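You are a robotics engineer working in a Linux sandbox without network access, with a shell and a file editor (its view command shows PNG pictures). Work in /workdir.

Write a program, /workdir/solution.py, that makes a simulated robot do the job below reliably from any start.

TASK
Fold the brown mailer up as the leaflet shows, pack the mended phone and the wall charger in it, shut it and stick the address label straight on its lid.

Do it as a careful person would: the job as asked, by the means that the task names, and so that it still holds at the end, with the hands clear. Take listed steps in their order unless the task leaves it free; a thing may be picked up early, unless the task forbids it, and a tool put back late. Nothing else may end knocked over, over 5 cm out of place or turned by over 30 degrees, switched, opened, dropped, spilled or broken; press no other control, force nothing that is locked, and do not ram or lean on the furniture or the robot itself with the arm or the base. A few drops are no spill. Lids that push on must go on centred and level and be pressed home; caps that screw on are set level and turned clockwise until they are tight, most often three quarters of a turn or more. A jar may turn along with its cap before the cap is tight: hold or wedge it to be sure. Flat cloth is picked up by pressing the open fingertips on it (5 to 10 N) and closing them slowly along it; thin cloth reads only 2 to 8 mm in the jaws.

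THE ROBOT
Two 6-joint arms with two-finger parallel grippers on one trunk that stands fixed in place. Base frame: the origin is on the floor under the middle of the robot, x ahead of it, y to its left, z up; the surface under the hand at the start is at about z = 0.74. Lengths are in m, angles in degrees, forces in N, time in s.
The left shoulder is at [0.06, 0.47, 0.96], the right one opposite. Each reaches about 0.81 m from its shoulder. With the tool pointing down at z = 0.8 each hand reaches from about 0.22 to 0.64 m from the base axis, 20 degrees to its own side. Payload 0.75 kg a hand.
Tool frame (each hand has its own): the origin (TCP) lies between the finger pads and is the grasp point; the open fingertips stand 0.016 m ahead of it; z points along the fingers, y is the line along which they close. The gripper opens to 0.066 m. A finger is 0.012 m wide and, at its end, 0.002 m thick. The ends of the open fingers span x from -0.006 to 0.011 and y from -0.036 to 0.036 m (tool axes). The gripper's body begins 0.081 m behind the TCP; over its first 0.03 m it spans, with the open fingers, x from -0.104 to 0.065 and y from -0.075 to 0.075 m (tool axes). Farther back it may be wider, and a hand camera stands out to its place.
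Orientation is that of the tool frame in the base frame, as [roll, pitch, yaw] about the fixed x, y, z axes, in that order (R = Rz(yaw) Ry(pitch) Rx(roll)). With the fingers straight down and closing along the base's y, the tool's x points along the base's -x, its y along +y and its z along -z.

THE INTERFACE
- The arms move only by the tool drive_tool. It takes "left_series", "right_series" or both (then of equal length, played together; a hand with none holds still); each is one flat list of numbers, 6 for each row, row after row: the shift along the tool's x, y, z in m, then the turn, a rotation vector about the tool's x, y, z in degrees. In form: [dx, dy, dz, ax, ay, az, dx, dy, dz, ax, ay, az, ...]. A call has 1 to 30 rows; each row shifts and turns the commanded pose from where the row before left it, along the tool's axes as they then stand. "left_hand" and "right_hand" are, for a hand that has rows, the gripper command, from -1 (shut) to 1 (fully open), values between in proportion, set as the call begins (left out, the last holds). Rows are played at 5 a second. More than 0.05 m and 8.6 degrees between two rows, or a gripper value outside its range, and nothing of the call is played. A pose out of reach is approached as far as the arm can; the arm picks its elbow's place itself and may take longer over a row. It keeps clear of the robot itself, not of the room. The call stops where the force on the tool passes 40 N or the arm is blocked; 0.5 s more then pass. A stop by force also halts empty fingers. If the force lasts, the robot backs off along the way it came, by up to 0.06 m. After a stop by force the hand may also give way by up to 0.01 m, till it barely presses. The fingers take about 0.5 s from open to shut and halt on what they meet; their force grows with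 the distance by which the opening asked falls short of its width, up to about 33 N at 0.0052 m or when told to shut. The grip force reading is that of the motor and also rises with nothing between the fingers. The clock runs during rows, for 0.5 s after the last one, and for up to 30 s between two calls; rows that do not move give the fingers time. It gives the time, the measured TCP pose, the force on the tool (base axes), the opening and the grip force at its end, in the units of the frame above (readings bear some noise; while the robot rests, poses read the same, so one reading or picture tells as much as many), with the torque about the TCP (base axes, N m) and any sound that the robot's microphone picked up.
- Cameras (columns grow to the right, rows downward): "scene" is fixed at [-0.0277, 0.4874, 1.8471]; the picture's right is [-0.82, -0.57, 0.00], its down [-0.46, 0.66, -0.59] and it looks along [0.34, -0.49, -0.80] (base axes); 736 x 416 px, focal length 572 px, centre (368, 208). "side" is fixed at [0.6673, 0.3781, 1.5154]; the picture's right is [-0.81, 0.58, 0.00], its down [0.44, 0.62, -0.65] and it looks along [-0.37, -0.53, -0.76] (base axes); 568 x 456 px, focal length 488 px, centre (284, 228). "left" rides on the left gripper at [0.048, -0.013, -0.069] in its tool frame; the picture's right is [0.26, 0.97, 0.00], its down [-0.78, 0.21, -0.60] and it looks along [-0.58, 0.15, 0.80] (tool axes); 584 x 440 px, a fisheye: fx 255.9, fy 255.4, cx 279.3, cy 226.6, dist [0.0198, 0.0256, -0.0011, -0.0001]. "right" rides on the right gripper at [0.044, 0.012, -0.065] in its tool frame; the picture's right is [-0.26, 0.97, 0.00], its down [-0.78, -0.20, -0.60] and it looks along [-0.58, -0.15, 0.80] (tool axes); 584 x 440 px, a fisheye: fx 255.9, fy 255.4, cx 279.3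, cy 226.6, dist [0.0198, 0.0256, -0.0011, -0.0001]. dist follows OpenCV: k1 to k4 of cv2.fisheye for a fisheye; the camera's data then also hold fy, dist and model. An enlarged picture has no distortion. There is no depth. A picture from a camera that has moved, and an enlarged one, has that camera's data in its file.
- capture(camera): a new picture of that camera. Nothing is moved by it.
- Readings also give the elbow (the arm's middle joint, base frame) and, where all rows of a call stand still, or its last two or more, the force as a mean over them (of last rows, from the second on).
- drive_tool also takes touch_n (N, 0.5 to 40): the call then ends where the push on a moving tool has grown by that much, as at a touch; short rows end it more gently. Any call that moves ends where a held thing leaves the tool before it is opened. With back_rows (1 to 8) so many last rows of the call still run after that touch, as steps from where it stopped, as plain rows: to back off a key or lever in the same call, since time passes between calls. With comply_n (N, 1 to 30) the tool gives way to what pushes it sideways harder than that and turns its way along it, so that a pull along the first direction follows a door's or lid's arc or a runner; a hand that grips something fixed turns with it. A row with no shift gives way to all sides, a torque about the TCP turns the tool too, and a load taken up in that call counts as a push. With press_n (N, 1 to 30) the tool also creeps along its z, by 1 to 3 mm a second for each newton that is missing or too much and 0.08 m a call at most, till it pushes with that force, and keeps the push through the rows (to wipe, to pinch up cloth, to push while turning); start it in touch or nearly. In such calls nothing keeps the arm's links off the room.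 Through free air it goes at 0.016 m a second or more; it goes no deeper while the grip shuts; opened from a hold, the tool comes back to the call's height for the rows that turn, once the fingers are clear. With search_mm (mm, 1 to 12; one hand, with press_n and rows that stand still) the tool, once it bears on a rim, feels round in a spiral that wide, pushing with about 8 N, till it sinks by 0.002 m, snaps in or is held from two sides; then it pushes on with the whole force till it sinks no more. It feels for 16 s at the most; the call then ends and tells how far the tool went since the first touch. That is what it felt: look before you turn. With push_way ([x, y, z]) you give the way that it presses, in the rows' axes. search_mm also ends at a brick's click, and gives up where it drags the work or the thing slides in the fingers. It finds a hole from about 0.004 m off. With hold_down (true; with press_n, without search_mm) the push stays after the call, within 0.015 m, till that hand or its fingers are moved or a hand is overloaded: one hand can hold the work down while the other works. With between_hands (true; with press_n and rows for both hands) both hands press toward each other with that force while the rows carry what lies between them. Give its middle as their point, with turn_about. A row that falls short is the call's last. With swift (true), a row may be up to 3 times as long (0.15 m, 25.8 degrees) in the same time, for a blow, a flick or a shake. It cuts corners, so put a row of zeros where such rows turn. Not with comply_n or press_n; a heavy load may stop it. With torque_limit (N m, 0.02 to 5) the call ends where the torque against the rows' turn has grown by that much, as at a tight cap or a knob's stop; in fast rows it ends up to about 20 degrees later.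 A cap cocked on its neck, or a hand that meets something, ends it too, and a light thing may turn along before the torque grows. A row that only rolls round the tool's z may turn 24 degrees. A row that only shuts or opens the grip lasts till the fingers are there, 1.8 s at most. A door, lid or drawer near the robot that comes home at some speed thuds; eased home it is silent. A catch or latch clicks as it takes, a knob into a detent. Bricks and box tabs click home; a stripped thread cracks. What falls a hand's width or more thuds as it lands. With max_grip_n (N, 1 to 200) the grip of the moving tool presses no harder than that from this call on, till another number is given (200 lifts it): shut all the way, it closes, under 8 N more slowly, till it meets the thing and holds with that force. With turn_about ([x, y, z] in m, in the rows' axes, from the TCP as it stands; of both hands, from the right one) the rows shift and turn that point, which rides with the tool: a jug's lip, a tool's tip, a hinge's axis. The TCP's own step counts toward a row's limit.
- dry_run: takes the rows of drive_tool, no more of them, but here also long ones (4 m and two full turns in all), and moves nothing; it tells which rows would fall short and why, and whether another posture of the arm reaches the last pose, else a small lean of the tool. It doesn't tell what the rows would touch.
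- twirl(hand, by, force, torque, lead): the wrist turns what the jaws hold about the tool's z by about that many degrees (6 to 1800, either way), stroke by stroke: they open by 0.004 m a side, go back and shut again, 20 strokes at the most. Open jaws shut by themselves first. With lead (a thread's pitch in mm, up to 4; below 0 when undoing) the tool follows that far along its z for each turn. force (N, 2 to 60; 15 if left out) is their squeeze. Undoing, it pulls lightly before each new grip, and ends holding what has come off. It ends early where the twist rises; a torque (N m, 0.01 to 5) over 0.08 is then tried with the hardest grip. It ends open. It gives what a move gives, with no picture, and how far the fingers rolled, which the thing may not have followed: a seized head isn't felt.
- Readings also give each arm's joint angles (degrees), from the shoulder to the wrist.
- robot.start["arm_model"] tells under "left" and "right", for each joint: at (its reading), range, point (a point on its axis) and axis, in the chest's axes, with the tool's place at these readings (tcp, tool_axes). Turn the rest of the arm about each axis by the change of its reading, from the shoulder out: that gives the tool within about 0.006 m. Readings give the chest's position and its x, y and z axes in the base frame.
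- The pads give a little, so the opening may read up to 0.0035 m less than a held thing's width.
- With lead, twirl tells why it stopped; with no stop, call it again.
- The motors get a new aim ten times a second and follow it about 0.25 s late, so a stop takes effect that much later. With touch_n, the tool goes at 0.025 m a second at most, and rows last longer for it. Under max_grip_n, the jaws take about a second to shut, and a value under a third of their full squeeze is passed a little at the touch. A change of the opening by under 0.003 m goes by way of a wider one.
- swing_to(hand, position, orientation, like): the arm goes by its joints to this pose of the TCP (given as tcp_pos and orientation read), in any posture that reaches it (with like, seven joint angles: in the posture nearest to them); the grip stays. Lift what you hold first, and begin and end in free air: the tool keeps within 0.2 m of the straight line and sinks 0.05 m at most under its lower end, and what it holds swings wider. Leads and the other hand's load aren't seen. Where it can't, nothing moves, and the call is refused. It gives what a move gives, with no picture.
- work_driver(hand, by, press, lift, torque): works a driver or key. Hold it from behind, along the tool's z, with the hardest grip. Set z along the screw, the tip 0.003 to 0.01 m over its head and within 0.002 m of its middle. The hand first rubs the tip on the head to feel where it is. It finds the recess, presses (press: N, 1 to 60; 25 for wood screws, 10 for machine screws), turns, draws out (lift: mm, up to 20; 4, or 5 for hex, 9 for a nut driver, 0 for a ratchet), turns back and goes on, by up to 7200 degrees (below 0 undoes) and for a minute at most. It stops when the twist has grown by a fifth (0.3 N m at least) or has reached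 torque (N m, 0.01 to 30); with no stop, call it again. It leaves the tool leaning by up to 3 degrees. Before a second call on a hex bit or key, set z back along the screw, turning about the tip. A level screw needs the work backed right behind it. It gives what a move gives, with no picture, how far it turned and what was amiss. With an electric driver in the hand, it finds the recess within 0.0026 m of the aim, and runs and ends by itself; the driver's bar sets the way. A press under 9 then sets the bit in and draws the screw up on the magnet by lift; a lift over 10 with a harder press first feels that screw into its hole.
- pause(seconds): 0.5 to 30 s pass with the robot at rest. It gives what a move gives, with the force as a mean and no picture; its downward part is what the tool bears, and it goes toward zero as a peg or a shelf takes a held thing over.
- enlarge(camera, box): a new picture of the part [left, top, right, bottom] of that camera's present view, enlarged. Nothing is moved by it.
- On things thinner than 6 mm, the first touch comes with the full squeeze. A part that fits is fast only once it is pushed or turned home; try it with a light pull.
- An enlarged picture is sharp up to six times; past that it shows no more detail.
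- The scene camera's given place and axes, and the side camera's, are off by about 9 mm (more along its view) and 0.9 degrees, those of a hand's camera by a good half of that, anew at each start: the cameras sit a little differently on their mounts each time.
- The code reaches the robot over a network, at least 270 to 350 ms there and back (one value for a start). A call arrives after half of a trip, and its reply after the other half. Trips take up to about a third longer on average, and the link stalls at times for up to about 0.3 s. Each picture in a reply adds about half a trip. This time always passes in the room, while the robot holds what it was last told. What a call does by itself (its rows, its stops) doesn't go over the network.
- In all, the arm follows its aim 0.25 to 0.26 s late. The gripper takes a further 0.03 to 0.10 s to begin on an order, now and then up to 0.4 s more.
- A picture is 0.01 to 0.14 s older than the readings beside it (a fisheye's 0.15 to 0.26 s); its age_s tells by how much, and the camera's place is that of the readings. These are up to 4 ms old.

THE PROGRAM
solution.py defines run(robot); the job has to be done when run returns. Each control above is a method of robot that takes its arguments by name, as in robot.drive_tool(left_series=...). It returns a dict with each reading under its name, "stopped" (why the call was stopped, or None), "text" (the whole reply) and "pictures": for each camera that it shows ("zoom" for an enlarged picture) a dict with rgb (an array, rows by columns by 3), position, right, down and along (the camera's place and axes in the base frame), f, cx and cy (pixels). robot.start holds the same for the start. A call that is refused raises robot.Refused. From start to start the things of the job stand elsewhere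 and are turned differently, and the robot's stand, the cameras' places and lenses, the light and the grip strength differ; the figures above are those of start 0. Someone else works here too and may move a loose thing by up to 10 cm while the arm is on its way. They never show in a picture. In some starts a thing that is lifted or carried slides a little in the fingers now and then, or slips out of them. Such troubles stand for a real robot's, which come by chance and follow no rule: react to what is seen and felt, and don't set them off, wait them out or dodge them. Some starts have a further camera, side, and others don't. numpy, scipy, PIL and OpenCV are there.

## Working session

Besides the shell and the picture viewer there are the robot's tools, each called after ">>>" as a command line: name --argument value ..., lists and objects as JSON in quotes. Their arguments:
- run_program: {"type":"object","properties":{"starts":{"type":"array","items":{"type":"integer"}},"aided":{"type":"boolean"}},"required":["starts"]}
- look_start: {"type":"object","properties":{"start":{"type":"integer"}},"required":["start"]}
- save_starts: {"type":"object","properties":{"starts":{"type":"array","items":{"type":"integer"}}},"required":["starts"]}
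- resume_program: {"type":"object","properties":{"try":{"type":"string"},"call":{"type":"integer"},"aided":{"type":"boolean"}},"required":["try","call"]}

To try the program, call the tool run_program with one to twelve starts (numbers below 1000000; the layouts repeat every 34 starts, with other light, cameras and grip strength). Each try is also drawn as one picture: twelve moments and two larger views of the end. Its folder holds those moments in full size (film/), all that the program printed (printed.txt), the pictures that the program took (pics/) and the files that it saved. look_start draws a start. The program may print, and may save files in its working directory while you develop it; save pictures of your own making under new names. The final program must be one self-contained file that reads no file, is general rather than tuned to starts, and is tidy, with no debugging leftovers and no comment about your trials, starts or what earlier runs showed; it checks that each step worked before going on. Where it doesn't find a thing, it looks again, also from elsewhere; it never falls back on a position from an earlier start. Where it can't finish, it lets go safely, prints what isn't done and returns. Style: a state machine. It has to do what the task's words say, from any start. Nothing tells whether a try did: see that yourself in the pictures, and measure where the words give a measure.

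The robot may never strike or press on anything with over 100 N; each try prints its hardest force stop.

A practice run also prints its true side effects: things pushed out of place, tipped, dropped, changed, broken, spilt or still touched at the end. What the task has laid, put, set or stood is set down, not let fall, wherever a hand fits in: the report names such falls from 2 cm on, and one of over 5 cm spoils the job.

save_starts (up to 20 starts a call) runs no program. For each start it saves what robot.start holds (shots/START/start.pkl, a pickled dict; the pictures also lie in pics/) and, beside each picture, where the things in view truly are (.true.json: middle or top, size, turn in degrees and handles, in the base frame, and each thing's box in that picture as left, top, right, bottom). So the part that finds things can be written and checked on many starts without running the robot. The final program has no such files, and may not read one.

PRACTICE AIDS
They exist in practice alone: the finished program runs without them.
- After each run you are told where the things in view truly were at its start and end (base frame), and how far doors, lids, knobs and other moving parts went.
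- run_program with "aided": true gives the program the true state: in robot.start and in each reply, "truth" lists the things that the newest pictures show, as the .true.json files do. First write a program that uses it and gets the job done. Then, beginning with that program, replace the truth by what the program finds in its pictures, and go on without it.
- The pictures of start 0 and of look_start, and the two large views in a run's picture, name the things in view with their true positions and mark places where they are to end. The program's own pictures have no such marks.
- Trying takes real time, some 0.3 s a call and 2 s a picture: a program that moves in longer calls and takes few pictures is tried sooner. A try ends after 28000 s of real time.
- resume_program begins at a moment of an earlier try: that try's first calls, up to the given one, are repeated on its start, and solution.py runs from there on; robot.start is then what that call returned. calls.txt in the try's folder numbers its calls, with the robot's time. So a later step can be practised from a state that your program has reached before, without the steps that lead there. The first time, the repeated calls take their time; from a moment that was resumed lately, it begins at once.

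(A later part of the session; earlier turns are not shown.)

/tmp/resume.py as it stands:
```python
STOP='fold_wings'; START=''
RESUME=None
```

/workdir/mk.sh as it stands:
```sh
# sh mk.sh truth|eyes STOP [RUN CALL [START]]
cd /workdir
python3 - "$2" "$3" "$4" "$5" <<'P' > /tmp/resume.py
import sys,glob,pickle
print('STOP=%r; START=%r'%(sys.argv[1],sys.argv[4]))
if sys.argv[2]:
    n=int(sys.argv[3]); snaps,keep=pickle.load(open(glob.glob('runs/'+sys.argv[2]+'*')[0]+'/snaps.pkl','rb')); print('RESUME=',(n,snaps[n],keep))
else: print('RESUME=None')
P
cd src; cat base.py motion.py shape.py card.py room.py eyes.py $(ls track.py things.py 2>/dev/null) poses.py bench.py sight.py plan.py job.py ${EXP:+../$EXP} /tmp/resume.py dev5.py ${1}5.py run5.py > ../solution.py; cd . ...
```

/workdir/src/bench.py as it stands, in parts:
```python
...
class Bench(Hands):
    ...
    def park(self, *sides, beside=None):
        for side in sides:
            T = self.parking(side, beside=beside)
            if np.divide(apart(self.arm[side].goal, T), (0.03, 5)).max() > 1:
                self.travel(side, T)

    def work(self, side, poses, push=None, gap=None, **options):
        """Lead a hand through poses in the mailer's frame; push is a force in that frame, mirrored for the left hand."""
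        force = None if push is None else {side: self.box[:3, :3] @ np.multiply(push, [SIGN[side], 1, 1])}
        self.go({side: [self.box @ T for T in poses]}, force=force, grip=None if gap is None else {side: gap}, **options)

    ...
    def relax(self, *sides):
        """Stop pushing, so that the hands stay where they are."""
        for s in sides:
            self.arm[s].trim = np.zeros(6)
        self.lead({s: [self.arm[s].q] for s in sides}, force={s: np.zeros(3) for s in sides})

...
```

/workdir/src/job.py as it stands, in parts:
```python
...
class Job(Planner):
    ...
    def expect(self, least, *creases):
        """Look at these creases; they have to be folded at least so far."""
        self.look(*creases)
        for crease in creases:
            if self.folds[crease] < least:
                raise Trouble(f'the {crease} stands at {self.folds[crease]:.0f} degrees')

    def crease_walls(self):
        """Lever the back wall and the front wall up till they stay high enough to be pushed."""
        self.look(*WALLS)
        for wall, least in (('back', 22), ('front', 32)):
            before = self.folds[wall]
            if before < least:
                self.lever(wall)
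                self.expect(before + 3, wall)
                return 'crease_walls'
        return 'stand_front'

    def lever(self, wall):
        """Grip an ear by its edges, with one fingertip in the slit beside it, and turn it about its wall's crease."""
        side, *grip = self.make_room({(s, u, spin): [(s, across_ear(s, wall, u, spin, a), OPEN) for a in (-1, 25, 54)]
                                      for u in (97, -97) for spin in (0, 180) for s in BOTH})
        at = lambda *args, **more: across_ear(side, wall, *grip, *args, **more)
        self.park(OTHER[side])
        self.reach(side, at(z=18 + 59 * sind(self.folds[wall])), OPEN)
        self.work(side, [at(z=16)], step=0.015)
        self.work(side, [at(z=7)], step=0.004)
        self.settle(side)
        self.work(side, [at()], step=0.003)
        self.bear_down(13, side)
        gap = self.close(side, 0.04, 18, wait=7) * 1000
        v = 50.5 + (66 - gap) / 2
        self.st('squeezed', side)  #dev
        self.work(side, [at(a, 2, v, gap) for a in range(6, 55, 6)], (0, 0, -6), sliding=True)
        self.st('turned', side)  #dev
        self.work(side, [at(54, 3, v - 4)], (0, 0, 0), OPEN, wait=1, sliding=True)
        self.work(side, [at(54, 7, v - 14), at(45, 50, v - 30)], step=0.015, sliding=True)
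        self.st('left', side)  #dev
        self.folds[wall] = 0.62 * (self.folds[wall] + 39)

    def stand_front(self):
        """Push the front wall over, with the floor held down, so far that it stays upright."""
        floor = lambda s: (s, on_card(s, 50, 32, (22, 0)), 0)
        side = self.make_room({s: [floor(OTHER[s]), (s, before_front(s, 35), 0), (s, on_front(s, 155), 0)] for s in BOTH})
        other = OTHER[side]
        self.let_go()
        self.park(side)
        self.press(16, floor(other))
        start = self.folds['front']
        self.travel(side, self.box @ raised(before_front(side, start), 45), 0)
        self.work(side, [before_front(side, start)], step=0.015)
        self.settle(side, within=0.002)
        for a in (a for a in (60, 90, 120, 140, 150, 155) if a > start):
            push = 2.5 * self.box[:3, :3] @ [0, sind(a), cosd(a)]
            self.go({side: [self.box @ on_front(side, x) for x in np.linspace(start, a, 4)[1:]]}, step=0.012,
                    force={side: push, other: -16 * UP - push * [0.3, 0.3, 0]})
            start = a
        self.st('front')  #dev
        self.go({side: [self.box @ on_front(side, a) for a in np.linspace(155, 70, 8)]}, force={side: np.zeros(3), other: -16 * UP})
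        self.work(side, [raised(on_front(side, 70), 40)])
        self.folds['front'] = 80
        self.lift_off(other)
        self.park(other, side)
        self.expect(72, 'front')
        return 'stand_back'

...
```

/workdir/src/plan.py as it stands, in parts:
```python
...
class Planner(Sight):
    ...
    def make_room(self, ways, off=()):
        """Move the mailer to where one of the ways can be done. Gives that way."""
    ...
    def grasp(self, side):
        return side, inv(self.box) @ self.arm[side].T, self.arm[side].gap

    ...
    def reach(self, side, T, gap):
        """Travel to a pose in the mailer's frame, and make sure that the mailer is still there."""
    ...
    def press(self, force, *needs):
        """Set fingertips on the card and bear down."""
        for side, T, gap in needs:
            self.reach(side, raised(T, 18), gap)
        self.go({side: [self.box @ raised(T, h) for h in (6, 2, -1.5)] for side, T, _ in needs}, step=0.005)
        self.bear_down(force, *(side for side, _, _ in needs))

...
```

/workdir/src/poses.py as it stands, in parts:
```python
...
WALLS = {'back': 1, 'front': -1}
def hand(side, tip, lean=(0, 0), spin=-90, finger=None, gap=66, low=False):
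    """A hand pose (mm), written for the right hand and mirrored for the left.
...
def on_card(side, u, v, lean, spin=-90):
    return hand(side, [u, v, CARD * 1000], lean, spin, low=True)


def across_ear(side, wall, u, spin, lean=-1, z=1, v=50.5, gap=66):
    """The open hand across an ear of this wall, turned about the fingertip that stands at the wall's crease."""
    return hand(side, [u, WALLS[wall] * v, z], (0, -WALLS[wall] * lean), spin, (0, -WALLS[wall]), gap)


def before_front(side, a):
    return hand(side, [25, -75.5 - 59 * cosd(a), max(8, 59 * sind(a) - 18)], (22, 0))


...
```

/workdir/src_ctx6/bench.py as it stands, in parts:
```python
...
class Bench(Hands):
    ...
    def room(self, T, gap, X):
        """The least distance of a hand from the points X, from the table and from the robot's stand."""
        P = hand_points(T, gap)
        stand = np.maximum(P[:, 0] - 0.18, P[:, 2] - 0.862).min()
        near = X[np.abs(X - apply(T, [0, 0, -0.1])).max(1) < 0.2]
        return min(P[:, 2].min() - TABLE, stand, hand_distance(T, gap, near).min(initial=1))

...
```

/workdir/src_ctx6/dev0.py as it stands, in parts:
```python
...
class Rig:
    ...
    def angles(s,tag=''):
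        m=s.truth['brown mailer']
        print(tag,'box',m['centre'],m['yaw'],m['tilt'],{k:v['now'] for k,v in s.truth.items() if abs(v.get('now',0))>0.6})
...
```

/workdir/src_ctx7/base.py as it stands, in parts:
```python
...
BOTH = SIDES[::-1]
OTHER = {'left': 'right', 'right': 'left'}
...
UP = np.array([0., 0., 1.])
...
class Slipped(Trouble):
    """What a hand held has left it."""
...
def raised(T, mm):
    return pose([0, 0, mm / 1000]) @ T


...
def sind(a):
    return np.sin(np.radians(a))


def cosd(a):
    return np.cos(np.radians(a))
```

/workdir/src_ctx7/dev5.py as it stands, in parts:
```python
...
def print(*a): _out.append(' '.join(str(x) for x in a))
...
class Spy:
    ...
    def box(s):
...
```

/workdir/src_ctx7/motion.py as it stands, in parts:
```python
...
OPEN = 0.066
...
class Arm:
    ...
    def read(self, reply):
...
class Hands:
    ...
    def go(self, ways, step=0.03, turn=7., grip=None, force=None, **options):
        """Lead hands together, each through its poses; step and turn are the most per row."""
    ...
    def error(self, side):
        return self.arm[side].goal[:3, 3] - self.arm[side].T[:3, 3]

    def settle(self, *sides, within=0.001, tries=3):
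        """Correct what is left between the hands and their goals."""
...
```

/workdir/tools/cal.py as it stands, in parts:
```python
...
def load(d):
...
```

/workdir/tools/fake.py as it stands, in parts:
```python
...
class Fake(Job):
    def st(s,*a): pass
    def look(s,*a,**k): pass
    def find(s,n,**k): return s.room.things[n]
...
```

```bash
cd /workdir; cp -r src src_ctx8; python3 - <<'E'
import re
s=open('src/job.py').read()
a=s.index('    def crease_walls(self):'); b=s.index('    def stand_front(self):')
s=s[:a]+'''    def crease_walls(self):
        """Bend the back crease and the front crease till their walls stay high enough to be pushed."""
        self.look(*WALLS)
        for wall, least in (('back', 22), ('front', 24)):
            before = self.folds[wall]
            if before < least:
                self.buckle(wall)
                self.expect(before + 3, wall)
                return 'crease_walls'
        return 'stand_front'

    def buckle(self, wall):
        """Hold the card down behind a crease, push against the blank's front edge and lift that by friction."""
        spot, push, lift, most = (88, 6, 1.3, 60) if wall == 'back' else (34, 10, 2.5, 64)
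        behind = lambda s: (OTHER[s], on_card(OTHER[s], -8, spot, (22, 14)), 0)
        side, spin = self.make_room({(s, spin): [behind(s)] + [(s, at_edge(s, spin, wall, a, off=4), OPEN) for a in (0, 30, most)]
                                     for spin in (180, 0) for s in BOTH})
        other, start = OTHER[side], max(self.folds[wall], 0)
        at = lambda a, **more: raised(at_edge(side, spin, wall, a, **more), -min(start, 6))

        def bend(angles, share=1., down=0.):
            a = angles[-1]
            force = share * self.box[:3, :3] @ [0, push * cosd(a) + lift * sind(a), min(a / 12, 1) * lift * cosd(a) - push * sind(a) - down]
            self.go({side: [self.box @ at(a) for a in angles]}, step=0.008, force={side: force, other: -force * [0.7, 0.7, 0] - 16 * UP})
            self.st(f'bend{a:.0f}', side)  #dev
            if np.linalg.norm(self.error(side)) > 0.025:
                raise Slipped('the finger has slipped off the edge')
        self.park(side)
        self.press(16, behind(side))
        self.reach(side, raised(at(start, off=5), 18), OPEN)
        self.work(side, [raised(at(start, off=5), 5)], step=0.008)
        self.settle(side, within=0.0015)
        self.work(side, [raised(at(start, off=5), -1)], (0, 0, -3 * (start < 6)), step=0.002)
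        self.st('landed')  #dev
        for share in (0.5, 1):
            bend([start] * 3, share, 3 * (start < 6))
        for a in (a for a in (8, 20, 40, most) if a > start):
            bend(np.linspace(start, a, 4)[1:])
            start = a
        self.st('top', other)  #dev
        bend([50, 40, 30], 0.4)
        bend([26, 22], 0)
        self.work(side, [at(22, off=12), raised(at(22, off=12), 50)], step=0.015)
        self.folds[wall] = 28
        self.relax(other)
        self.go({other: raised(self.arm[other].goal, 30)}, step=0.004)
        self.park(other, side)

'''+s[b:]
open('src/job.py','w').write(s)
s=open('src/poses.py').read()
a=s.index('def across_ear('); b=s.index('def before_front')
s=s[:a]+'''def at_edge(side, spin, wall, a, off=0):
    """The open hand's near finger at the blank's front edge, which is lifted by a degrees about this wall's crease."""
    crease = 51.5 * WALLS[wall]
    tip = [18, crease - (110.4 + crease) * cosd(a) - off, (110.4 + crease) * sind(a)]
    return hand(side, tip, (4, -8 - 0.35 * a), spin, (0, -1))


'''+s[b:]
open('src/poses.py','w').write(s)
s=open('tools/fake.py').read()
s=s.replace("    def look(s,*a,**k): pass","    def look(s,*a,**k): s.held=s.grasp(s.holder)[1] if s.holder else None")
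open('tools/fake.py','w').write(s)
E
export OMP_NUM_THREADS=1; (timeout 500 python3 tools/fake.py 12 0 25 9 &  timeout 500 python3 tools/fake.py 5 24 30 17; wait)
```

```text
5 813s cpu62 ['aside phone'] {}
12 795s cpu85 [] {}
24 814s cpu64 ['aside phone', 'fetch charger', 'aside charger', 'r10/-1'] {}
0 792s cpu85 ['aside phone'] {}
30 736s cpu74 ['fetch phone'] {}
25 778s cpu85 ['aside charger', 'fetch phone'] {}
17 802s cpu51 ['r22/-3'] {}
9 847s cpu86 ['aside phone'] {}
```

```bash
cd /workdir; grep -c buckle src/job.py; sh mk.sh truth stand_back; ls -la solution.py
```

```text
2
-rw-r--r-- 1 agent agent 101916 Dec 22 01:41 solution.py
```

>>> run_program --starts '[12,25,9,5]' --aided true

```text
start 12: the program ran to its end; ended at 890 s after 669 calls; force stops 1, the hardest at 40 N; side effects: none; picture: runs/075_start12/film.png
truly, at the start (base frame, m): brown mailer middle [0.332, -0.066, 0.741], turned -85.0 degrees; mended phone middle [0.288, -0.341, 0.748], turned -37.0 degrees; brown mailer inside top [0.336, -0.066, 0.743], turned -85.0 degrees; wall charger middle [0.555, -0.262, 0.749], turned -54.0 degrees; address label middle [0.515, 0.187, 0.815], turned -56.0 degrees; brown mailer left outer wall middle [0.321, 0.051, 0.741], turned to -0.0 degrees (shut 90.0, open 0.0); brown mailer left wall top middle [0.318, 0.084, 0.741], turned to -0.0 degrees (shut 90.0, open 0.0); brown mailer left back ear middle [0.401, 0.048, 0.741], turned to 0.0 degrees (shut 90.0, open 0.0); brown mailer left inner wall middle [0.315, 0.116, 0.741], turned to -0.0 degrees (shut 90.0, open 0.0); brown mailer left front ear middle [0.243, 0.034, 0.741], turned to -0.0 degrees (shut 90.0, open 0.0); brown mailer left lid wing middle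 [0.483, 0.046, 0.741], turned to 0.0 degrees (shut 90.0, open 0.0); brown mailer back wall middle [0.412, -0.059, 0.741], turned to -0.0 degrees (shut 90.0, open 0.0); brown mailer front wall middle [0.251, -0.073, 0.741], turned to 0.0 degrees (shut 90.0, open 0.0); brown mailer right inner wall middle [0.348, -0.248, 0.741], turned to -0.0 degrees (shut 90.0, open 0.0); brown mailer right wall top middle [0.345, -0.217, 0.741], turned to -0.0 degrees (shut 90.0, open 0.0); brown mailer right outer wall middle [0.342, -0.184, 0.741], turned to -0.0 degrees (shut 90.0, open 0.0)
truly, at the end (base frame, m): brown mailer middle [0.375, -0.07, 0.75], turned -112.0 degrees; mended phone middle [0.288, -0.341, 0.748], turned -37.0 degrees; brown mailer inside top [0.378, -0.072, 0.751], turned -112.0 degrees; wall charger middle [0.556, -0.266, 0.749], turned -53.0 degrees; address label middle [0.515, 0.187, 0.815], turned -56.0 degrees; brown mailer right inner wall middle [0.306, -0.24, 0.75], turned to -0.0 degrees (shut 90.0, open 0.0); brown mailer right wall top middle [0.318, -0.21, 0.75], turned to 0.2 degrees (shut 90.0, open 0.0); brown mailer left front ear middle [0.344, 0.058, 0.769], turned to 0.0 degrees (shut 90.0, open 0.0); brown mailer right outer wall middle [0.33, -0.18, 0.75], turned to 0.1 degrees (shut 90.0, open 0.0); brown mailer right front ear middle [0.263, -0.141, 0.769], turned to 0.0 degrees (shut 90.0, open 0.0); brown mailer right back ear middle [0.407, -0.199, 0.742], turned to 0.1 degrees (shut 90.0, open 0.0); brown mailer left inner wall middle [0.443, 0.099, 0.75], turned to -0.1 degrees (shut 90.0, open 0.0); brown mailer left wall top middle [0.431, 0.07, 0.75], turned to 0.1 degrees (shut 90.0, open 0.0); brown mailer left outer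 wall middle [0.419, 0.039, 0.75], turned to 0.3 degrees (shut 90.0, open 0.0); black plug middle [0.261, 0.322, 0.746], turned 180.0 degrees; brown mailer front wall middle [0.303, -0.041, 0.77], turned to 14.3 degrees (shut 90.0, open 0.0)
truly, parts that move: brown mailer left outer wall turns from 90 (shut) to 0 (open) degrees: -0 at the start, -0 to 2.4 on the way, 0.3 at the end; brown mailer left wall top turns from 90 (shut) to 0 (open) degrees: -0 at the start, -0 to 0.3 on the way, 0.1 at the end; brown mailer left back ear turns from 90 (shut) to 0 (open) degrees: 0 at the start, 0 to 0.7 on the way, 0.6 at the end; brown mailer left inner wall turns from 90 (shut) to 0 (open) degrees: -0 at the start, -0.1 to -0 on the way, -0.1 at the end; brown mailer left front ear turns from 90 (shut) to 0 (open) degrees: -0 at the start, -0 to -0 on the way, 0 at the end; brown mailer left lid wing turns from 90 (shut) to 0 (open) degrees: 0 at the start, 0 to 1.3 on the way, 1.1 at the end; brown mailer back wall turns from 90 (shut) to 0 (open) degrees: -0 at the start, -0 to 46.6 on the way, 10.6 at the end; brown mailer front wall turns from 90 (shut) to 0 (open) degrees: 0 at the start, 0 to 34.2 on the way, 14.3 at the end

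start 25: the program ran to its end; ended at 1072 s after 727 calls; force stops 7, the hardest at 51 N; side effects: none; picture: runs/075_start25/film.png
truly, at the start (base frame, m): brown mailer middle [0.326, 0.076, 0.741], turned -74.0 degrees; mended phone middle [0.239, -0.21, 0.748], turned -55.0 degrees; brown mailer inside top [0.33, 0.077, 0.743], turned -74.0 degrees; wall charger middle [0.514, -0.084, 0.749], turned -16.0 degrees; address label middle [0.391, 0.346, 0.815], turned -95.0 degrees; brown mailer right wall top middle [0.368, -0.069, 0.741], turned to -0.0 degrees (shut 90.0, open 0.0); brown mailer right inner wall middle [0.377, -0.1, 0.741], turned to -0.0 degrees (shut 90.0, open 0.0); brown mailer right outer wall middle [0.359, -0.038, 0.741], turned to -0.0 degrees (shut 90.0, open 0.0); brown mailer right front ear middle [0.28, -0.05, 0.741], turned to -0.0 degrees (shut 90.0, open 0.0); brown mailer right back ear middle [0.432, -0.005, 0.741], turned to 0.0 degrees (shut 90.0, open 0.0); label feeder middle [0.437, 0.342, 0.777], turned -95.0 degrees; brown mailer front wall middle [0.248, 0.053, 0.741], turned to 0.0 degrees (shut 90.0, open 0.0); brown mailer left back ear middle [0.372, 0.201, 0.742], turned to 0.0 degrees (shut 90.0, open 0.0); brown mailer left lid wing middle [0.452, 0.215, 0.742], turned to 0.0 degrees (shut 90.0, open 0.0); brown mailer left wall top middle [0.283, 0.22, 0.742], turned to -0.0 degrees (shut 90.0, open 0.0); brown mailer left inner wall middle [0.274, 0.251, 0.742], turned to -0.0 degrees (shut 90.0, open 0.0)
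truly, at the end (base frame, m): brown mailer middle [0.339, -0.012, 0.745], turned -47.0 degrees; mended phone middle [0.211, -0.174, 0.748], turned -57.0 degrees; brown mailer inside top [0.342, -0.009, 0.746], turned -47.0 degrees; wall charger middle [0.323, -0.281, 0.749], turned -180.0 degrees; address label middle [0.391, 0.346, 0.815], turned -95.0 degrees; brown mailer right front ear middle [0.357, -0.143, 0.762], turned to -0.0 degrees (shut 90.0, open 0.0); brown mailer left lid wing middle [0.388, 0.169, 0.742], turned to 0.1 degrees (shut 90.0, open 0.0); brown mailer left back ear middle [0.323, 0.12, 0.742], turned to 0.1 degrees (shut 90.0, open 0.0); brown mailer left inner wall middle [0.214, 0.121, 0.745], turned to -0.4 degrees (shut 90.0, open 0.0); brown mailer left wall top middle [0.236, 0.098, 0.745], turned to -0.3 degrees (shut 90.0, open 0.0); brown mailer left outer wall middle [0.258, 0.074, 0.745], turned to 0.4 degrees (shut 90.0, open 0.0); label feeder middle [0.437, 0.342, 0.777], turned -95.0 degrees; brown mailer front wall middle [0.283, -0.065, 0.762], turned to 23.8 degrees (shut 90.0, open 0.0); brown mailer right wall top middle [0.442, -0.122, 0.745], turned to 0.1 degrees (shut 90.0, open 0.0); brown mailer right outer wall middle [0.42, -0.098, 0.745], turned to 0.0 degrees (shut 90.0, open 0.0); brown mailer right inner wall middle [0.464, -0.145, 0.745], turned to -0.0 degrees (shut 90.0, open 0.0)
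truly, parts that move: brown mailer right wall top turns from 90 (shut) to 0 (open) degrees: -0 at the start, -0 to 0.4 on the way, 0.1 at the end; brown mailer right inner wall turns from 90 (shut) to 0 (open) degrees: -0 at the start, -0 to -0 on the way, -0 at the end; brown mailer right outer wall turns from 90 (shut) to 0 (open) degrees: -0 at the start, -0 to 0.8 on the way, 0 at the end; brown mailer right front ear turns from 90 (shut) to 0 (open) degrees: -0 at the start, -0 to -0 on the way, -0 at the end; brown mailer right back ear turns from 90 (shut) to 0 (open) degrees: 0 at the start, 0 to 0.4 on the way, 0.4 at the end; brown mailer front wall turns from 90 (shut) to 0 (open) degrees: 0 at the start, 0 to 53.8 on the way, 23.8 at the end; brown mailer left back ear turns from 90 (shut) to 0 (open) degrees: 0 at the start, 0 to 0.1 on the way, 0.1 at the end; brown mailer left lid wing turns from 90 (shut) to 0 (open) degrees: 0 at the start, 0 to 0.2 on the way, 0.1 at the end

start 9: the program ran to its end; ended at 1181 s after 799 calls; force stops 7, the hardest at 46 N; side effects: none; picture: runs/075_start9/film.png
truly, at the start (base frame, m): brown mailer middle [0.317, -0.05, 0.741], turned -101.0 degrees; mended phone middle [0.291, -0.351, 0.748], turned 130.0 degrees; brown mailer inside top [0.321, -0.051, 0.743], turned -101.0 degrees; wall charger middle [0.452, -0.292, 0.749], turned 128.0 degrees; address label middle [0.407, 0.222, 0.815], turned -101.0 degrees; brown mailer left front ear middle [0.26, 0.071, 0.741], turned to -0.0 degrees (shut 90.0, open 0.0); brown mailer left outer wall middle [0.34, 0.066, 0.741], turned to -0.0 degrees (shut 90.0, open 0.0); brown mailer front wall middle [0.238, -0.035, 0.741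], turned to 0.0 degrees (shut 90.0, open 0.0); brown mailer left wall top middle [0.347, 0.098, 0.741], turned to -0.0 degrees (shut 90.0, open 0.0); brown mailer left inner wall middle [0.353, 0.129, 0.741], turned to -0.0 degrees (shut 90.0, open 0.0); brown mailer right inner wall middle [0.282, -0.23, 0.741], turned to -0.0 degrees (shut 90.0, open 0.0); brown mailer left back ear middle [0.416, 0.04, 0.741], turned to 0.0 degrees (shut 90.0, open 0.0); brown mailer back wall middle [0.397, -0.066, 0.741], turned to -0.0 degrees (shut 90.0, open 0.0); brown mailer right back ear middle [0.374, -0.171, 0.741], turned to 0.0 degrees (shut 90.0, open 0.0); brown mailer right lid wing middle [0.456, -0.178, 0.741], turned to 0.0 degrees (shut 90.0, open 0.0); brown mailer right wall top middle [0.288, -0.198, 0.741], turned to -0.0 degrees (shut 90.0, open 0.0)
truly, at the end (base frame, m): brown mailer middle [0.323, -0.04, 0.743], turned -138.0 degrees; mended phone middle [0.291, -0.351, 0.748], turned 130.0 degrees; brown mailer inside top [0.326, -0.043, 0.744], turned -138.0 degrees; wall charger middle [0.401, -0.381, 0.749], turned 180.0 degrees; address label middle [0.407, 0.222, 0.815], turned -101.0 degrees; brown mailer right lid wing middle [0.358, -0.224, 0.761], turned to 0.1 degrees (shut 90.0, open 0.0); brown mailer left front ear middle [0.351, 0.089, 0.756], turned to -0.0 degrees (shut 90.0, open 0.0); brown mailer right back ear middle [0.297, -0.171, 0.747], turned to 0.1 degrees (shut 90.0, open 0.0); label feeder middle [0.452, 0.213, 0.777], turned -101.0 degrees; brown mailer lid middle [0.43, -0.157, 0.76], turned to -0.4 degrees (shut 90.0, open 0.0); brown mailer right wall top middle [0.212, -0.142, 0.743], turned to -0.7 degrees (shut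 90.0, open 0.0); brown mailer right inner wall middle [0.188, -0.164, 0.743], turned to 0.1 degrees (shut 90.0, open 0.0); brown mailer tuck flap middle [0.481, -0.212, 0.773], turned to 0.0 degrees (shut 90.0, open 0.0); brown mailer front wall middle [0.271, 0.017, 0.756], turned to 24.2 degrees (shut 90.0, open 0.0); brown mailer right outer wall middle [0.236, -0.12, 0.743], turned to 0.3 degrees (shut 90.0, open 0.0); black plug middle [0.211, 0.322, 0.746], turned 180.0 degrees
truly, parts that move: brown mailer left front ear turns from 90 (shut) to 0 (open) degrees: -0 at the start, -0 to -0 on the way, -0 at the end; brown mailer left outer wall turns from 90 (shut) to 0 (open) degrees: -0 at the start, -0 to 1.6 on the way, 0.1 at the end; brown mailer front wall turns from 90 (shut) to 0 (open) degrees: 0 at the start, 0 to 51.8 on the way, 24.2 at the end; brown mailer left wall top turns from 90 (shut) to 0 (open) degrees: -0 at the start, -0.1 to 0.1 on the way, -0.1 at the end; brown mailer left inner wall turns from 90 (shut) to 0 (open) degrees: -0 at the start, -0.1 to -0 on the way, -0.1 at the end; brown mailer right inner wall turns from 90 (shut) to 0 (open) degrees: -0 at the start, -0.8 to 0.2 on the way, 0.1 at the end; brown mailer left back ear turns from 90 (shut) to 0 (open) degrees: 0 at the start, 0 to 0.2 on the way, 0.1 at the end; brown mailer back wall turns from 90 (shut) to 0 (open) degrees: -0 at the start, -0 to 54 on the way, 11.5 at the end

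start 5: the program ran to its end; ended at 659 s after 445 calls; force stops 7, the hardest at 47 N; side effects: none; picture: runs/075_start5/film.png
truly, at the start (base frame, m): brown mailer middle [0.341, 0.058, 0.741], turned -97.0 degrees; mended phone middle [0.395, -0.243, 0.748], turned -25.0 degrees; brown mailer inside top [0.345, 0.057, 0.743], turned -97.0 degrees; wall charger middle [0.519, -0.161, 0.749], turned 23.0 degrees; address label middle [0.522, 0.232, 0.815], turned -72.0 degrees; brown mailer right inner wall middle [0.319, -0.124, 0.741], turned to -0.0 degrees (shut 90.0, open 0.0); brown mailer right wall top middle [0.323, -0.092, 0.741], turned to -0.0 degrees (shut 90.0, open 0.0); brown mailer right back ear middle [0.407, -0.059, 0.741], turned to 0.0 degrees (shut 90.0, open 0.0); brown mailer right lid wing middle [0.489, -0.06, 0.741], turned to 0.0 degrees (shut 90.0, open 0.0); brown mailer left outer wall middle [0.355, 0.175, 0.741], turned to -0.0 degrees (shut 90.0, open 0.0); brown mailer right outer wall middle [0.327, -0.06, 0.741], turned to -0.0 degrees (shut 90.0, open 0.0); brown mailer left front ear middle [0.275, 0.174, 0.741], turned to -0.0 degrees (shut 90.0, open 0.0); brown mailer left wall top middle [0.359, 0.207, 0.741], turned to -0.0 degrees (shut 90.0, open 0.0); brown mailer front wall middle [0.261, 0.067, 0.741], turned to 0.0 degrees (shut 90.0, open 0.0); brown mailer left back ear middle [0.433, 0.155, 0.741], turned to 0.0 degrees (shut 90.0, open 0.0); brown mailer left inner wall middle [0.363, 0.239, 0.741], turned to -0.0 degrees (shut 90.0, open 0.0)
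truly, at the end (base frame, m): brown mailer middle [0.377, 0.013, 0.762], turned -112.0 degrees; mended phone middle [0.395, -0.243, 0.748], turned -25.0 degrees; brown mailer inside top [0.381, 0.011, 0.762], turned -112.0 degrees; wall charger middle [0.498, -0.281, 0.749], turned 178.0 degrees; address label middle [0.522, 0.232, 0.815], turned -72.0 degrees; brown mailer right inner wall middle [0.31, -0.157, 0.762], turned to -0.1 degrees (shut 90.0, open 0.0); brown mailer right front ear middle [0.297, -0.071, 0.81], turned to -5.3 degrees (shut 90.0, open 0.0); brown mailer right wall top middle [0.322, -0.127, 0.762], turned to 0.1 degrees (shut 90.0, open 0.0); brown mailer left front ear middle [0.375, 0.129, 0.81], turned to -5.3 degrees (shut 90.0, open 0.0); brown mailer right outer wall middle [0.334, -0.097, 0.762], turned to 0.2 degrees (shut 90.0, open 0.0); brown mailer left inner wall middle [0.445, 0.183, 0.762], turned to -0.0 degrees (shut 90.0, open 0.0); brown mailer left wall top middle [0.433, 0.153, 0.762], turned to 0.3 degrees (shut 90.0, open 0.0); brown mailer right back ear middle [0.408, -0.115, 0.742], turned to 0.1 degrees (shut 90.0, open 0.0); brown mailer left outer wall middle [0.421, 0.123, 0.762], turned to 0.2 degrees (shut 90.0, open 0.0); brown mailer front wall middle [0.338, 0.028, 0.81], turned to 77.9 degrees (shut 90.0, open 0.0); black plug middle [0.311, 0.422, 0.746], turned 180.0 degrees
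truly, parts that move: brown mailer right inner wall turns from 90 (shut) to 0 (open) degrees: -0 at the start, -0.1 to -0 on the way, -0.1 at the end; brown mailer right wall top turns from 90 (shut) to 0 (open) degrees: -0 at the start, -0 to 0.3 on the way, 0.1 at the end; brown mailer right back ear turns from 90 (shut) to 0 (open) degrees: 0 at the start, 0 to 0.1 on the way, 0.1 at the end; brown mailer right lid wing turns from 90 (shut) to 0 (open) degrees: 0 at the start, 0 to 0.1 on the way, 0.1 at the end; brown mailer left outer wall turns from 90 (shut) to 0 (open) degrees: -0 at the start, -0 to 2.9 on the way, 0.2 at the end; brown mailer right outer wall turns from 90 (shut) to 0 (open) degrees: -0 at the start, -0 to 2.2 on the way, 0.2 at the end; brown mailer left front ear turns from 90 (shut) to 0 (open) degrees: -0 at the start, -17.6 to 0.1 on the way, -5.3 at the end; brown mailer left wall top turns from 90 (shut) to 0 (open) degrees: -0 at the start, -0 to 0.5 on the way, 0.3 at the end
```

```bash
cd /workdir; for k in 12 25 9 5; do echo "--- $k"; head -42 runs/075_start$k/out.txt | cut -c1-170; done
```

```text
--- 12
== #0 t0 survey
cal 11 ['scene', 'side'] [0.2 0.8 0.2]
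== #62 t104 clear_table
== #62 t104 crease_walls
room ('right', 180) [337.5 -80.  -55. ] 16
  #83 look box(1,4,-2) 
  #90 look box(1,3,-2) 
 #110 landed l 7,87,2 e(-1,-1,-1) g0.2/25 r 21,-85,3 e(2,-2,-0) g66.0/0 
 #111 bend0 r 21,-77,4 e(2,1,-1) g66.0/0 
 #112 bend0 r 21,-76,4 e(2,1,-1) g66.0/0 
 #113 bend8 r 21,-75,26 e(2,1,-3) g66.0/0 box(0,1,0,t6) back=6 front=2
 #114 bend20 r 21,-70,53 e(2,-2,-4) g66.0/0 box(0,2,0,t14) back=13 front=8
 #115 bend40 r 21,-45,110 e(2,-3,-1) g66.0/0 box(0,9,0,t33) back=33 front=12
 #116 bend60 r 22,1,150 e(3,2,-1) g66.0/0 box(0,17,-0,t47) back=47 front=34
 #116 top l 8,88,2 e(-1,0,-1) g0.2/26 box(0,17,-0,t47) 
 #117 bend30 r 21,-57,84 e(2,0,-2) g66.0/0 box(0,4,0,t20) back=20 front=22
 #118 bend22 r 19,-68,61 e(0,-1,-2) g66.0/0 box(0,3,-0,t17) back=17 front=14
  #126 look box(-0,3,0,t17) 
== #126 t217 crease_walls
  #129 look box(0,0,0,t17) 
room ('left', 0) [375. -80. -90.] 16
  #133 look box(0,-1,-0,t17) 
  #137 look box(-0,-0,0,t17) 
  #146 look box(1,-3,4) 
 #173 landed l -19,-83,13 e(-0,-2,-2) g65.8/0 r -7,34,2 e(1,1,-1) g0.0/26 
 #174 bend14 l -22,-74,15 e(-3,3,-1) g65.8/1 
  #175 STOP stopped in row 3 (right hand): the force on the tool passed its limit at 40 N (the reading
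  !! [('crease_walls', 1511), ('buckle', 1540), ('bend', 1528)] box(-1,6,-2) 
crease_walls: stopped in row 3 (right hand): the force on the tool passed its limit at 40 N (the readings are from after the stop); the commanded pose is now the measured
  #185 look box(-1,6,-2) 
== #185 t289 crease_walls
room ('left', 180) [ 362.5  -80.  -110. ] 16
  #203 look box(-0,5,3) 
  #209 look box(-1,2,1) 
  #228 look box(0,3,-0,t17) 
 #230 landed l -19,-76,47 e(-0,0,-0) g65.7/0 r -9,87,3 e(-1,1,-0) g0.0/0 box(0,-0,0,t17) 
 #231 bend17 l -28,-60,49 e(-9,12,1) g65.8/0 box(0,-0,0,t18) 
 #232 bend17 l -37,-45,51 e(-19,27,3) g66.0/1 box(-0,2,-0,t23) back=23 front=17
  !! [('crease_walls', 1511), ('buckle', 1540), ('bend', 1531)] box(-0,2,-0,t23) 
crease_walls: the finger has slipped off the edge
  #240 look box(-1,4,-1,t19) back=18 front=15
== #240 t353 crease_walls
--- 25
== #0 t0 survey
cal 11 ['scene', 'side'] [-2.7 -0.2 -0.3]
== #60 t108 clear_table
aside charger [ 0.3 -0.3  0. ] 0.12615395165570947 0.008097698360681534
== #81 t174 clear_table
== #81 t174 crease_walls
room ('right', 180) [337.5 -40.  -45. ] 16
  #102 look box(-3,2,-4) 
  #109 look box(0,-2,3) 
 #136 landed l 8,88,4 e(1,-1,1) g0.0/25 r 18,-85,2 e(-0,-2,-1) g65.8/0 
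 #137 bend0 r 19,-76,3 e(1,1,-1) g65.9/1 
 #138 bend0 r 20,-76,3 e(2,2,-2) g65.9/0 
 #139 bend8 r 21,-75,26 e(3,2,-3) g65.9/0 box(0,0,0,t6) front=3 back=6
 #140 bend20 r 21,-59,62 e(2,10,4) g65.8/0 front=1 back=0
 #141 bend40 r 21,-36,111 e(2,6,1) g65.8/0 
 #142 bend60 r 23,0,146 e(4,1,-4) g65.8/0 
 #142 top l 8,87,4 e(1,-1,1) g0.0/26 
 #143 bend30 r 21,-53,86 e(2,5,1) g65.8/0 
 #144 bend22 r 18,-66,63 e(-1,1,-1) g65.8/0 
  #152 look box(3,-1,-0) 
== #152 t265 crease_walls
room ('right', 180) [362.5  20.  -50. ] 14
  #172 look box(7,-4,1) 
room ('right', 180) [337.5  -0.  -50. ] 11
  #201 look box(-0,2,-1) 
 #222 landed l 9,35,4 e(2,1,1) g0.0/25 r 18,-82,3 e(-0,0,-1) g65.9/0 
 #223 bend1 r 22,-76,3 e(3,1,-2) g65.8/1 
 #224 bend1 r 22,-76,3 e(3,2,-2) g65.9/0 
 #225 bend8 r 23,-75,8 e(4,3,-5) g65.9/0 front=4
 #226 bend20 r 24,-74,15 e(5,1,-7) g65.9/0 box(0,2,1) front=9
 #227 bend40 r 31,-58,44 e(12,8,-1) g65.7/0 box(0,-6,0) front=4
 #228 bend64 r 33,-45,58 e(14,4,-6) g65.7/0 box(-0,-7,0) 
 #228 top l 8,23,4 e(1,-11,1) g0.0/26 box(-0,-7,0) 
 #229 bend30 r 24,-64,35 e(5,7,1) g65.7/0 box(-0,-7,0) 
 #230 bend22 r 23,-75,23 e(4,-0,-2) g65.7/0 box(-0,-7,0) 
  #238 look box(1,-7,0) 
== #238 t372 crease_walls
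room ('right', 180) None 16
  #252 look box(2,-0,-0) 
 #255 landed l 9,86,4 e(3,-2,1) g0.0/25 r 20,-81,2 e(1,2,-1) g65.7/0 
 #256 bend0 r 23,-76,3 e(4,2,-1) g65.8/0 
 #257 bend0 r 22,-76,3 e(4,2,-2) g65.8/1 
--- 9
== #0 t0 survey
cal 11 ['scene', 'side'] [-3.4 -0.6  0. ]
== #58 t108 clear_table
== #58 t108 crease_walls
room ('left', 180) [ 325.  -40. -130.] 8
  #81 look box(2,7,10) 
  #87 look box(0,3,4) 
  #93 look box(-0,2,2) 
 #115 landed l -19,-85,3 e(-1,-2,-1) g65.9/0 r -8,88,3 e(-1,0,-0) g0.0/23 
 #116 bend0 l -21,-78,3 e(-3,-0,-1) g66.0/0 
 #117 bend0 l -21,-77,3 e(-3,0,-1) g66.0/1 
 #118 bend8 l -21,-76,24 e(-2,-0,-5) g66.0/0 box(-0,0,-0,t6) front=2 back=6
 #119 bend20 l -21,-71,53 e(-2,-2,-5) g66.0/0 box(0,1,0,t13) front=9 back=13
 #120 bend40 l -33,-31,111 e(-14,11,1) g65.9/0 box(-0,-0,-0,t2) front=5 back=2
 #121 bend60 l -31,4,144 e(-12,4,-6) g65.9/0 box(0,-1,-0,t2) 
 #121 top r -7,87,3 e(-0,-0,-0) g0.0/23 box(0,-1,-0,t2) 
 #122 bend30 l -25,-52,86 e(-6,5,1) g65.9/0 box(0,-1,-0,t2) 
 #123 bend22 l -21,-67,62 e(-3,0,-1) g65.9/0 box(0,-1,-0,t2) 
  #132 look box(-0,-1,-0,t2) 
== #132 t231 crease_walls
  #136 look box(0,0,-0,t2) 
room ('left', 180) [ 350.  -60. -125.] 16
  #141 look box(0,0,0,t2) 
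  #146 look box(-0,-0,-0,t2) 
  #155 look box(0,-4,0) 
aside charger [ 0.4 -0.4  0. ] 0.08239432512230041 0.015578913882374763
== #190 t306 crease_walls
room ('left', 180) None 9
  #206 look box(-1,1,0,t2) 
 #208 landed l -18,-82,6 e(0,1,-2) g65.8/0 r -7,87,3 e(-0,-0,-0) g0.1/20 box(0,0,-0,t2) 
 #209 bend2 l -25,-76,6 e(-7,2,-2) g65.8/1 box(0,0,-0,t2) 
 #210 bend2 l -25,-75,5 e(-6,2,-3) g65.8/0 box(0,0,-0,t1) 
 #211 bend8 l -24,-72,26 e(-6,4,-1) g65.8/0 box(0,0,-0,t5) front=15 back=5
 #212 bend20 l -25,-63,59 e(-6,6,1) g65.8/0 box(0,2,-0,t14) front=20 back=14
 #213 bend40 l -29,-35,110 e(-10,7,0) g65.8/0 box(-0,10,-0,t36) front=17 back=35
 #214 bend60 l -30,3,144 e(-11,3,-7) g65.8/0 box(0,22,-0,t54) back=54
 #214 top r -7,87,3 e(-0,-1,0) g0.1/20 box(0,22,-0,t54) 
 #215 bend30 l -25,-52,86 e(-6,6,1) g65.8/0 box(-0,6,-0,t29) front=10 back=28
 #216 bend22 l -21,-65,64 e(-2,2,0) g65.8/0 box(-0,4,-0,t22) back=22
  #225 look box(0,4,-0,t22) 
== #225 t355 crease_walls
  #229 look box(0,0,-0,t22) 
--- 5
== #0 t0 survey
cal 11 ['scene', 'side'] [0.2 0.1 0.3]
== #58 t103 clear_table
aside charger [   0.5   -0.3 -180. ] 0.14252191626848312 0.006716752804815769
== #79 t170 clear_table
== #79 t170 crease_walls
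room ('left', 180) [ 362.5   -0.  -115. ] 16
  #99 look box(-5,1,2) 
  #106 look box(-2,0,-0) 
 #126 landed l -19,-82,4 e(-1,1,0) g66.2/0 r -10,88,2 e(-2,-0,-1) g0.1/20 
 #127 bend0 l -21,-77,4 e(-2,1,-1) g66.2/0 
 #128 bend0 l -20,-77,4 e(-2,1,-1) g66.2/0 
 #129 bend8 l -22,-75,26 e(-3,1,-3) g66.2/0 box(-1,1,-1,t6) front=2 back=6
 #130 bend20 l -22,-70,55 e(-3,-1,-3) g66.2/0 box(-1,2,-1,t14) front=9 back=13
 #131 bend40 l -21,-41,114 e(-2,1,4) g66.2/0 box(-0,10,-0,t34) front=14 back=34
 #132 bend60 l -21,1,155 e(-2,2,5) g66.2/0 box(-0,24,-1,t56) Louter=2 back=56
 #132 top r -9,89,2 e(-1,0,-1) g0.1/20 box(-0,24,-1,t56) 
 #133 bend30 l -21,-58,85 e(-2,-1,-0) g66.2/0 box(0,7,-0,t27) front=2 back=27
 #134 bend22 l -18,-68,63 e(1,-2,-1) g66.2/0 box(0,5,-1,t22) back=22
  #142 look box(0,7,-0,t22) 
== #142 t252 crease_walls
  #145 look box(0,-0,-0,t22) 
room ('left', 0) None 16
  #149 look box(0,-1,-0,t22) 
  #156 look box(-2,-4,0) 
 #161 landed l -18,-86,4 e(1,-3,0) g66.2/0 r -7,39,2 e(-1,0,-1) g0.1/20 
 #162 bend1 l -20,-76,4 e(-2,1,-1) g66.2/0 
 #163 bend1 l -20,-76,5 e(-2,2,-0) g66.3/0 
  #164 STOP stopped in row 3 (right hand): the force on the tool passed its limit at 40 N (the reading
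  !! [('crease_walls', 1511), ('buckle', 1542), ('bend', 1528)] box(1,4,-3) Louter=0
crease_walls: stopped in row 3 (right hand): the force on the tool passed its limit at 40 N (the readings are from after the stop); the commanded pose is now the measured
  #174 look box(1,4,-3) 
== #174 t294 crease_walls
room ('left', 180) None 16
  #188 look box(-0,4,-0,t21) 
 #190 landed l -19,-73,60 e(-1,-1,-1) g66.2/0 r -9,84,2 e(-1,0,-1) g0.1/0 box(0,0,-0,t21) 
 #191 bend22 l -21,-63,64 e(-3,4,1) g66.2/0 box(0,1,0,t25) back=24
 #192 bend22 l -28,-54,66 e(-9,14,3) g66.2/0 box(0,3,-0,t29) back=28
 #193 bend40 l -32,-32,110 e(-13,10,-0) g66.2/0 box(0,11,0,t43) back=43
 #194 bend60 l -31,3,142 e(-12,3,-8) g66.2/0 box(0,22,-0,t59) back=59
 #194 top r -8,84,3 e(-1,-1,-0) g0.1/0 box(0,22,-0,t59) 
 #195 bend30 l -25,-52,83 e(-6,5,-2) g66.2/0 box(0,4,0,t32) back=32
```

```bash
cd /workdir; cat > /tmp/a.py <<'E'
import re,pickle,numpy as np
for k in (12,25,9,5):
    log=pickle.load(open(f'runs/075_start{k}/log.pkl','rb'))[0]; R={n:r for n,c,a,r in log}
    cur=None;room=''
    for l in open(f'runs/075_start{k}/out.txt'):
        if l.startswith('room'): 
            m=re.search(r"\[(.*)\]",l); room=l[5:19]+(m.group(1).split()[-1] if m else room.split(')')[-1])
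        if ' landed ' in l:
            if cur: print(cur)
            cur=f"{k} {room} {'B' if re.search(r',8[3-9],',l) else 'F'} "; st={}
        m=re.match(r' #(\d+) bend(\d+) (\w) .*?e\((.*?)\)(.*)',l)
        if m and cur and len(st)<99 and int(m.group(2))>=st.get('a',0):
            st['a']=int(m.group(2)); r=R[int(m.group(1))]; o='left' if m.group(3)=='r' else 'right'
            cur+=f"|{m.group(2)}:{np.linalg.norm(r[o+'_force']):.0f}N "+''.join(f"{a[0]}{b} " for a,b in re.findall(r'(front|back)=(-?\d+)',m.group(5)))
        if 'STOP' in l and cur: cur+=' STOP'
    print(cur)
E
python3 /tmp/a.py | cut -c1-170
```

```text
12 ('right', 180)-55. B |0:16N |0:18N |8:17N b6 f2 |20:18N b13 f8 |40:19N b33 f12 |60:18N b47 f34 
12 ('left', 0) [3-90. F |14:20N  STOP
12 ('left', 180) -110. B |17:18N |17:18N b23 f17 
12 ('left', 180)  -110. B |17:19N |17:20N b23 
12 ('left', 180)   -110. B |18:19N |18:19N b24 f17 
12 ('left', 180)    -110. B |18:21N |18:19N b23 f17 
12 ('left', 180)     -110. B |18:18N |18:17N b24 f17 
12 ('left', 180)      -110. B |19:17N |19:18N b23 
12 ('left', 180) -110. B |18:17N f18 |18:19N f26 |20:19N b20 f22 |40:18N b39 f19 
12 ('left', 180)  -110. B |12:18N |12:19N b17 f17 
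12 ('left', 180) -110. B |16:18N f17 |16:17N b16 f20 |20:17N b24 f18 
12 ('left', 180) -110. B |14:19N |14:19N b18 f18 
12 ('left', 180)  -110. B |14:20N |14:19N b17 f18 |20:17N b25 
12 ('left', 180)   -110. B |14:18N |14:18N b19 f17 
12 ('left', 180) -110. B |14:19N f17 |14:16N b5 f30 |20:17N b20 f21 |40:18N b38 
25 ('right', 180)-45. B |0:17N |0:21N |8:20N f3 b6 |20:21N f1 b0 |40:19N |60:21N 
25 ('right', 180)-50. F |1:18N |1:20N |8:21N f4 |20:22N f9 |40:20N f4 |64:20N 
25 ('right', 180)-50. B |0:21N |0:19N |8:18N f11 b5 |20:19N f17 b13 |40:19N f9 b2 |60:18N 
25 ('right', 180)-50. F |9:19N |9:20N |20:20N f18 |40:19N f37 |64:20N f54 
25 ('right', 180)-50. B |2:19N |2:20N |8:19N b8 |20:20N f30 b14 |40:19N f24 b2 |60:19N 
25 ('right', 180)-50. F |24:18N f26 |24:19N f41 |40:22N f46 |64:22N f49 b5 
25 ('right', 180)-50. B |2:18N |2:20N |8:20N b8 |20:20N f29 b14 |40:18N f24 b2 |60:18N 
25 ('right', 180)-50. F |23:21N |23:21N f38 |40:20N f45 b4 |64:21N f50 
25 ('right', 180)-50. B |4:19N |4:20N |8:20N b7 |20:20N f29 b13 |40:19N f24 b2 |60:17N 
25 ('right', 180)-50. F |24:20N |24:19N f39 |40:19N f46 |64:19N f50 
25 ('right', 180)-50. B |2:17N |2:17N |8:19N b7 |20:19N f29 b13 |40:17N f24 b2 |60:16N  STOP STOP STOP STOP STOP STOP STOP
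9 ('left', 180) -130. B |0:18N |0:19N |8:18N f2 b6 |20:17N f9 b13 |40:17N f5 b2 |60:16N 
9 ('left', 180)  -125. B |2:17N |2:17N |8:17N f15 b5 |20:17N f20 b14 |40:18N f17 b35 |60:18N b54 
9 ('left', 180)   -125. F |9:18N |9:21N |20:20N f18 |40:22N f36 |64:19N f52 
9 ('left', 180)    -125. B |21:17N |21:17N |40:18N b35 |60:19N f31 b51 
9 ('left', 180)     -125. F |24:18N f32 |24:19N f46 |40:19N |64:20N 
9 ('left', 180)      -125. B |21:17N |21:19N |40:19N |60:18N 
9 ('left', 180)       -125. F |20:17N f24 |20:20N f41 b18 |20:20N f44 |40:21N |64:19N f47 
9 ('left', 180)        -125. B |18:17N |18:17N |20:17N |40:18N |60:17N 
9 ('left', 180)         -125. F |20:20N f23 |20:25N f41 |20:18N |40:21N f44 |64:19N f48 
9 ('left', 180)          -125. B |17:16N |17:18N |20:18N |40:18N b18 |60:15N 
9 ('left', 180)           -125. F |20:17N f24 |20:17N f40 |40:21N f44 |64:18N f48 
9 ('left', 180)            -125. B |17:15N |17:19N |20:18N |40:16N |60:16N 
9 ('left', 180)             -125. F |22:18N f27 |22:19N f41 |40:18N f45 b14 |64:15N f51 
9 ('left', 180)              -125. B |13:17N |13:17N f34 b2 |20:17N f25 |40:15N |60:17N  STOP STOP STOP STOP STOP STOP STOP
5 ('left', 180) -115. B |0:16N |0:18N |8:17N f2 b6 |20:18N f9 b13 |40:19N f14 b34 |60:20N b56 
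5 ('left', 0) No -115. F |1:19N |1:21N  STOP
5 ('left', 180)  No -115. B |22:18N b24 |22:19N b28 |40:18N b43 |60:20N b59 
5 ('left', 0) No  No -115. F |1:20N |1:21N |8:21N |20:21N f9 |40:22N f31 |64:21N f52 
5 ('left', 180)  No  No -115. F |23:17N f28 |23:22N f41 |40:21N f47 |64:20N f51  STOP STOP STOP STOP STOP STOP
```

```bash
cd /workdir; grep -n -A22 'stand_front' runs/075_start5/out.txt | head -40 | cut -c1-200; grep -m2 -B6 -A3 STOP runs/075_start25/out.txt | cut -c1-200 | head -24; python3 - <<'E'
import pickle,numpy as np
np.set_printoptions(precision=1,suppress=True)
for k,n in ((12,175),(5,164)):
    log=pickle.load(open(f'runs/075_start{k}/log.pkl','rb'))[0]
    for m,c,a,r in log:
        if n-2<=m<=n: print(k,m,r['right_force'],r['left_force'],r['right_joint angles'],r['left_joint angles'], np.array(a['right_series']).reshape(-1,6)[0]*[1e3,1e3,1e3,1,1,1])
E
```

```text
75:== #273 t430 stand_front
76-room left None 14
77-  #282 STOP stopped in row 4 (left hand): the force on the tool passed its limit at 47 N (the readings
78:  !! [('stand_front', 1567), ('go', 320), ('lead', 341)] box(-2,0,0) 
79:stand_front: stopped in row 4 (left hand): the force on the tool passed its limit at 47 N (the readings are from after the stop); the commanded pose is now the measured one
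80-  #292 look box(-2,0,0) 
81:== #292 t457 stand_front
82-room left None 12
83-  #302 STOP stopped in row 4 (left hand): the force on the tool passed its limit at 44 N (the readings
84:  !! [('stand_front', 1567), ('go', 320), ('lead', 341)] 
85:stand_front: stopped in row 4 (left hand): the force on the tool passed its limit at 44 N (the readings are from after the stop); the commanded pose is now the measured one
86:== #312 t484 stand_front
87-room left None 12
88-  #321 STOP stopped in row 4 (left hand): the force on the tool passed its limit at 41 N (the readings
89:  !! [('stand_front', 1567), ('go', 320), ('lead', 341)] back=23
90:stand_front: stopped in row 4 (left hand): the force on the tool passed its limit at 41 N (the readings are from after the stop); the commanded pose is now the measured one
91:== #331 t510 stand_front
92-room left None 11
93-  #340 STOP stopped in row 4 (left hand): the force on the tool passed its limit at 45 N (the readings
94:  !! [('stand_front', 1567), ('go', 320), ('lead', 341)] 
95:stand_front: stopped in row 4 (left hand): the force on the tool passed its limit at 45 N (the readings are from after the stop); the commanded pose is now the measured one
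96:== #350 t536 stand_front
97-room left None 11
98-  #359 STOP stopped in row 4 (left hand): the force on the tool passed its limit at 46 N (the readings
99:  !! [('stand_front', 1567), ('go', 320), ('lead', 341)] 
100:stand_front: stopped in row 4 (left hand): the force on the tool passed its limit at 46 N (the readings are from after the stop); the commanded pose is now the measured one
101:== #369 t562 stand_front
102-room left None 10
103-  #378 STOP stopped in row 4 (left hand): the force on the tool passed its limit at 45 N (the readings
104:  !! [('stand_front', 1567), ('go', 320), ('lead', 341)] 
105:stand_front: stopped in row 4 (left hand): the force on the tool passed its limit at 45 N (the readings are from after the stop); the commanded pose is now the measured one
106:== #388 t588 stand_front
107-room left [ 362.5   20.  -110. ] 16
108-  #405 look box(0,12,-7) 
109-  #410 look box(-0,5,-2) front=15
110-  #422 look front=18
111- #436 front l -25,-15,25 e(-0,-2,2) g0.0/0 r 53,38,2 e(3,6,-0) g0.1/0 box(3,10,-1) Lfear=-18 front=143 Rfear=-18
112-  #445 look box(1,16,-1,t23) Lfear=-5 front=78 Rfear=-5
113-== #445 t657 stand_back
  #590 look box(-0,-2,0,t2) 
== #590 t862 crease_walls
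  #593 look box(0,-0,-0,t2) 
== #593 t862 stand_front
room right None 16
  #597 look box(0,0,-0,t2) 
  #603 STOP stopped in row 4 (right hand): the force on the tool passed its limit at 46 N (the reading
  !! [('stand_front', 1567), ('go', 320), ('lead', 341)] 
stand_front: stopped in row 4 (right hand): the force on the tool passed its limit at 46 N (the readings are from after the stop); the commanded pose is now the measured one
  #613 look box(-1,1,-0,t3) 
== #613 t894 stand_front
room right None 16
  #617 look box(0,0,-0,t3) 
  #622 STOP stopped in row 4 (right hand): the force on the tool passed its limit at 51 N (the reading
  !! [('stand_front', 1567), ('go', 320), ('lead', 341)] 
stand_front: stopped in row 4 (right hand): the force on the tool passed its limit at 51 N (the readings are from after the stop); the commanded pose is now the measured one
route 10 -2Traceback (most recent call last):
  File "<stdin>", line 6, in <module>
KeyError: 'right_series'
```

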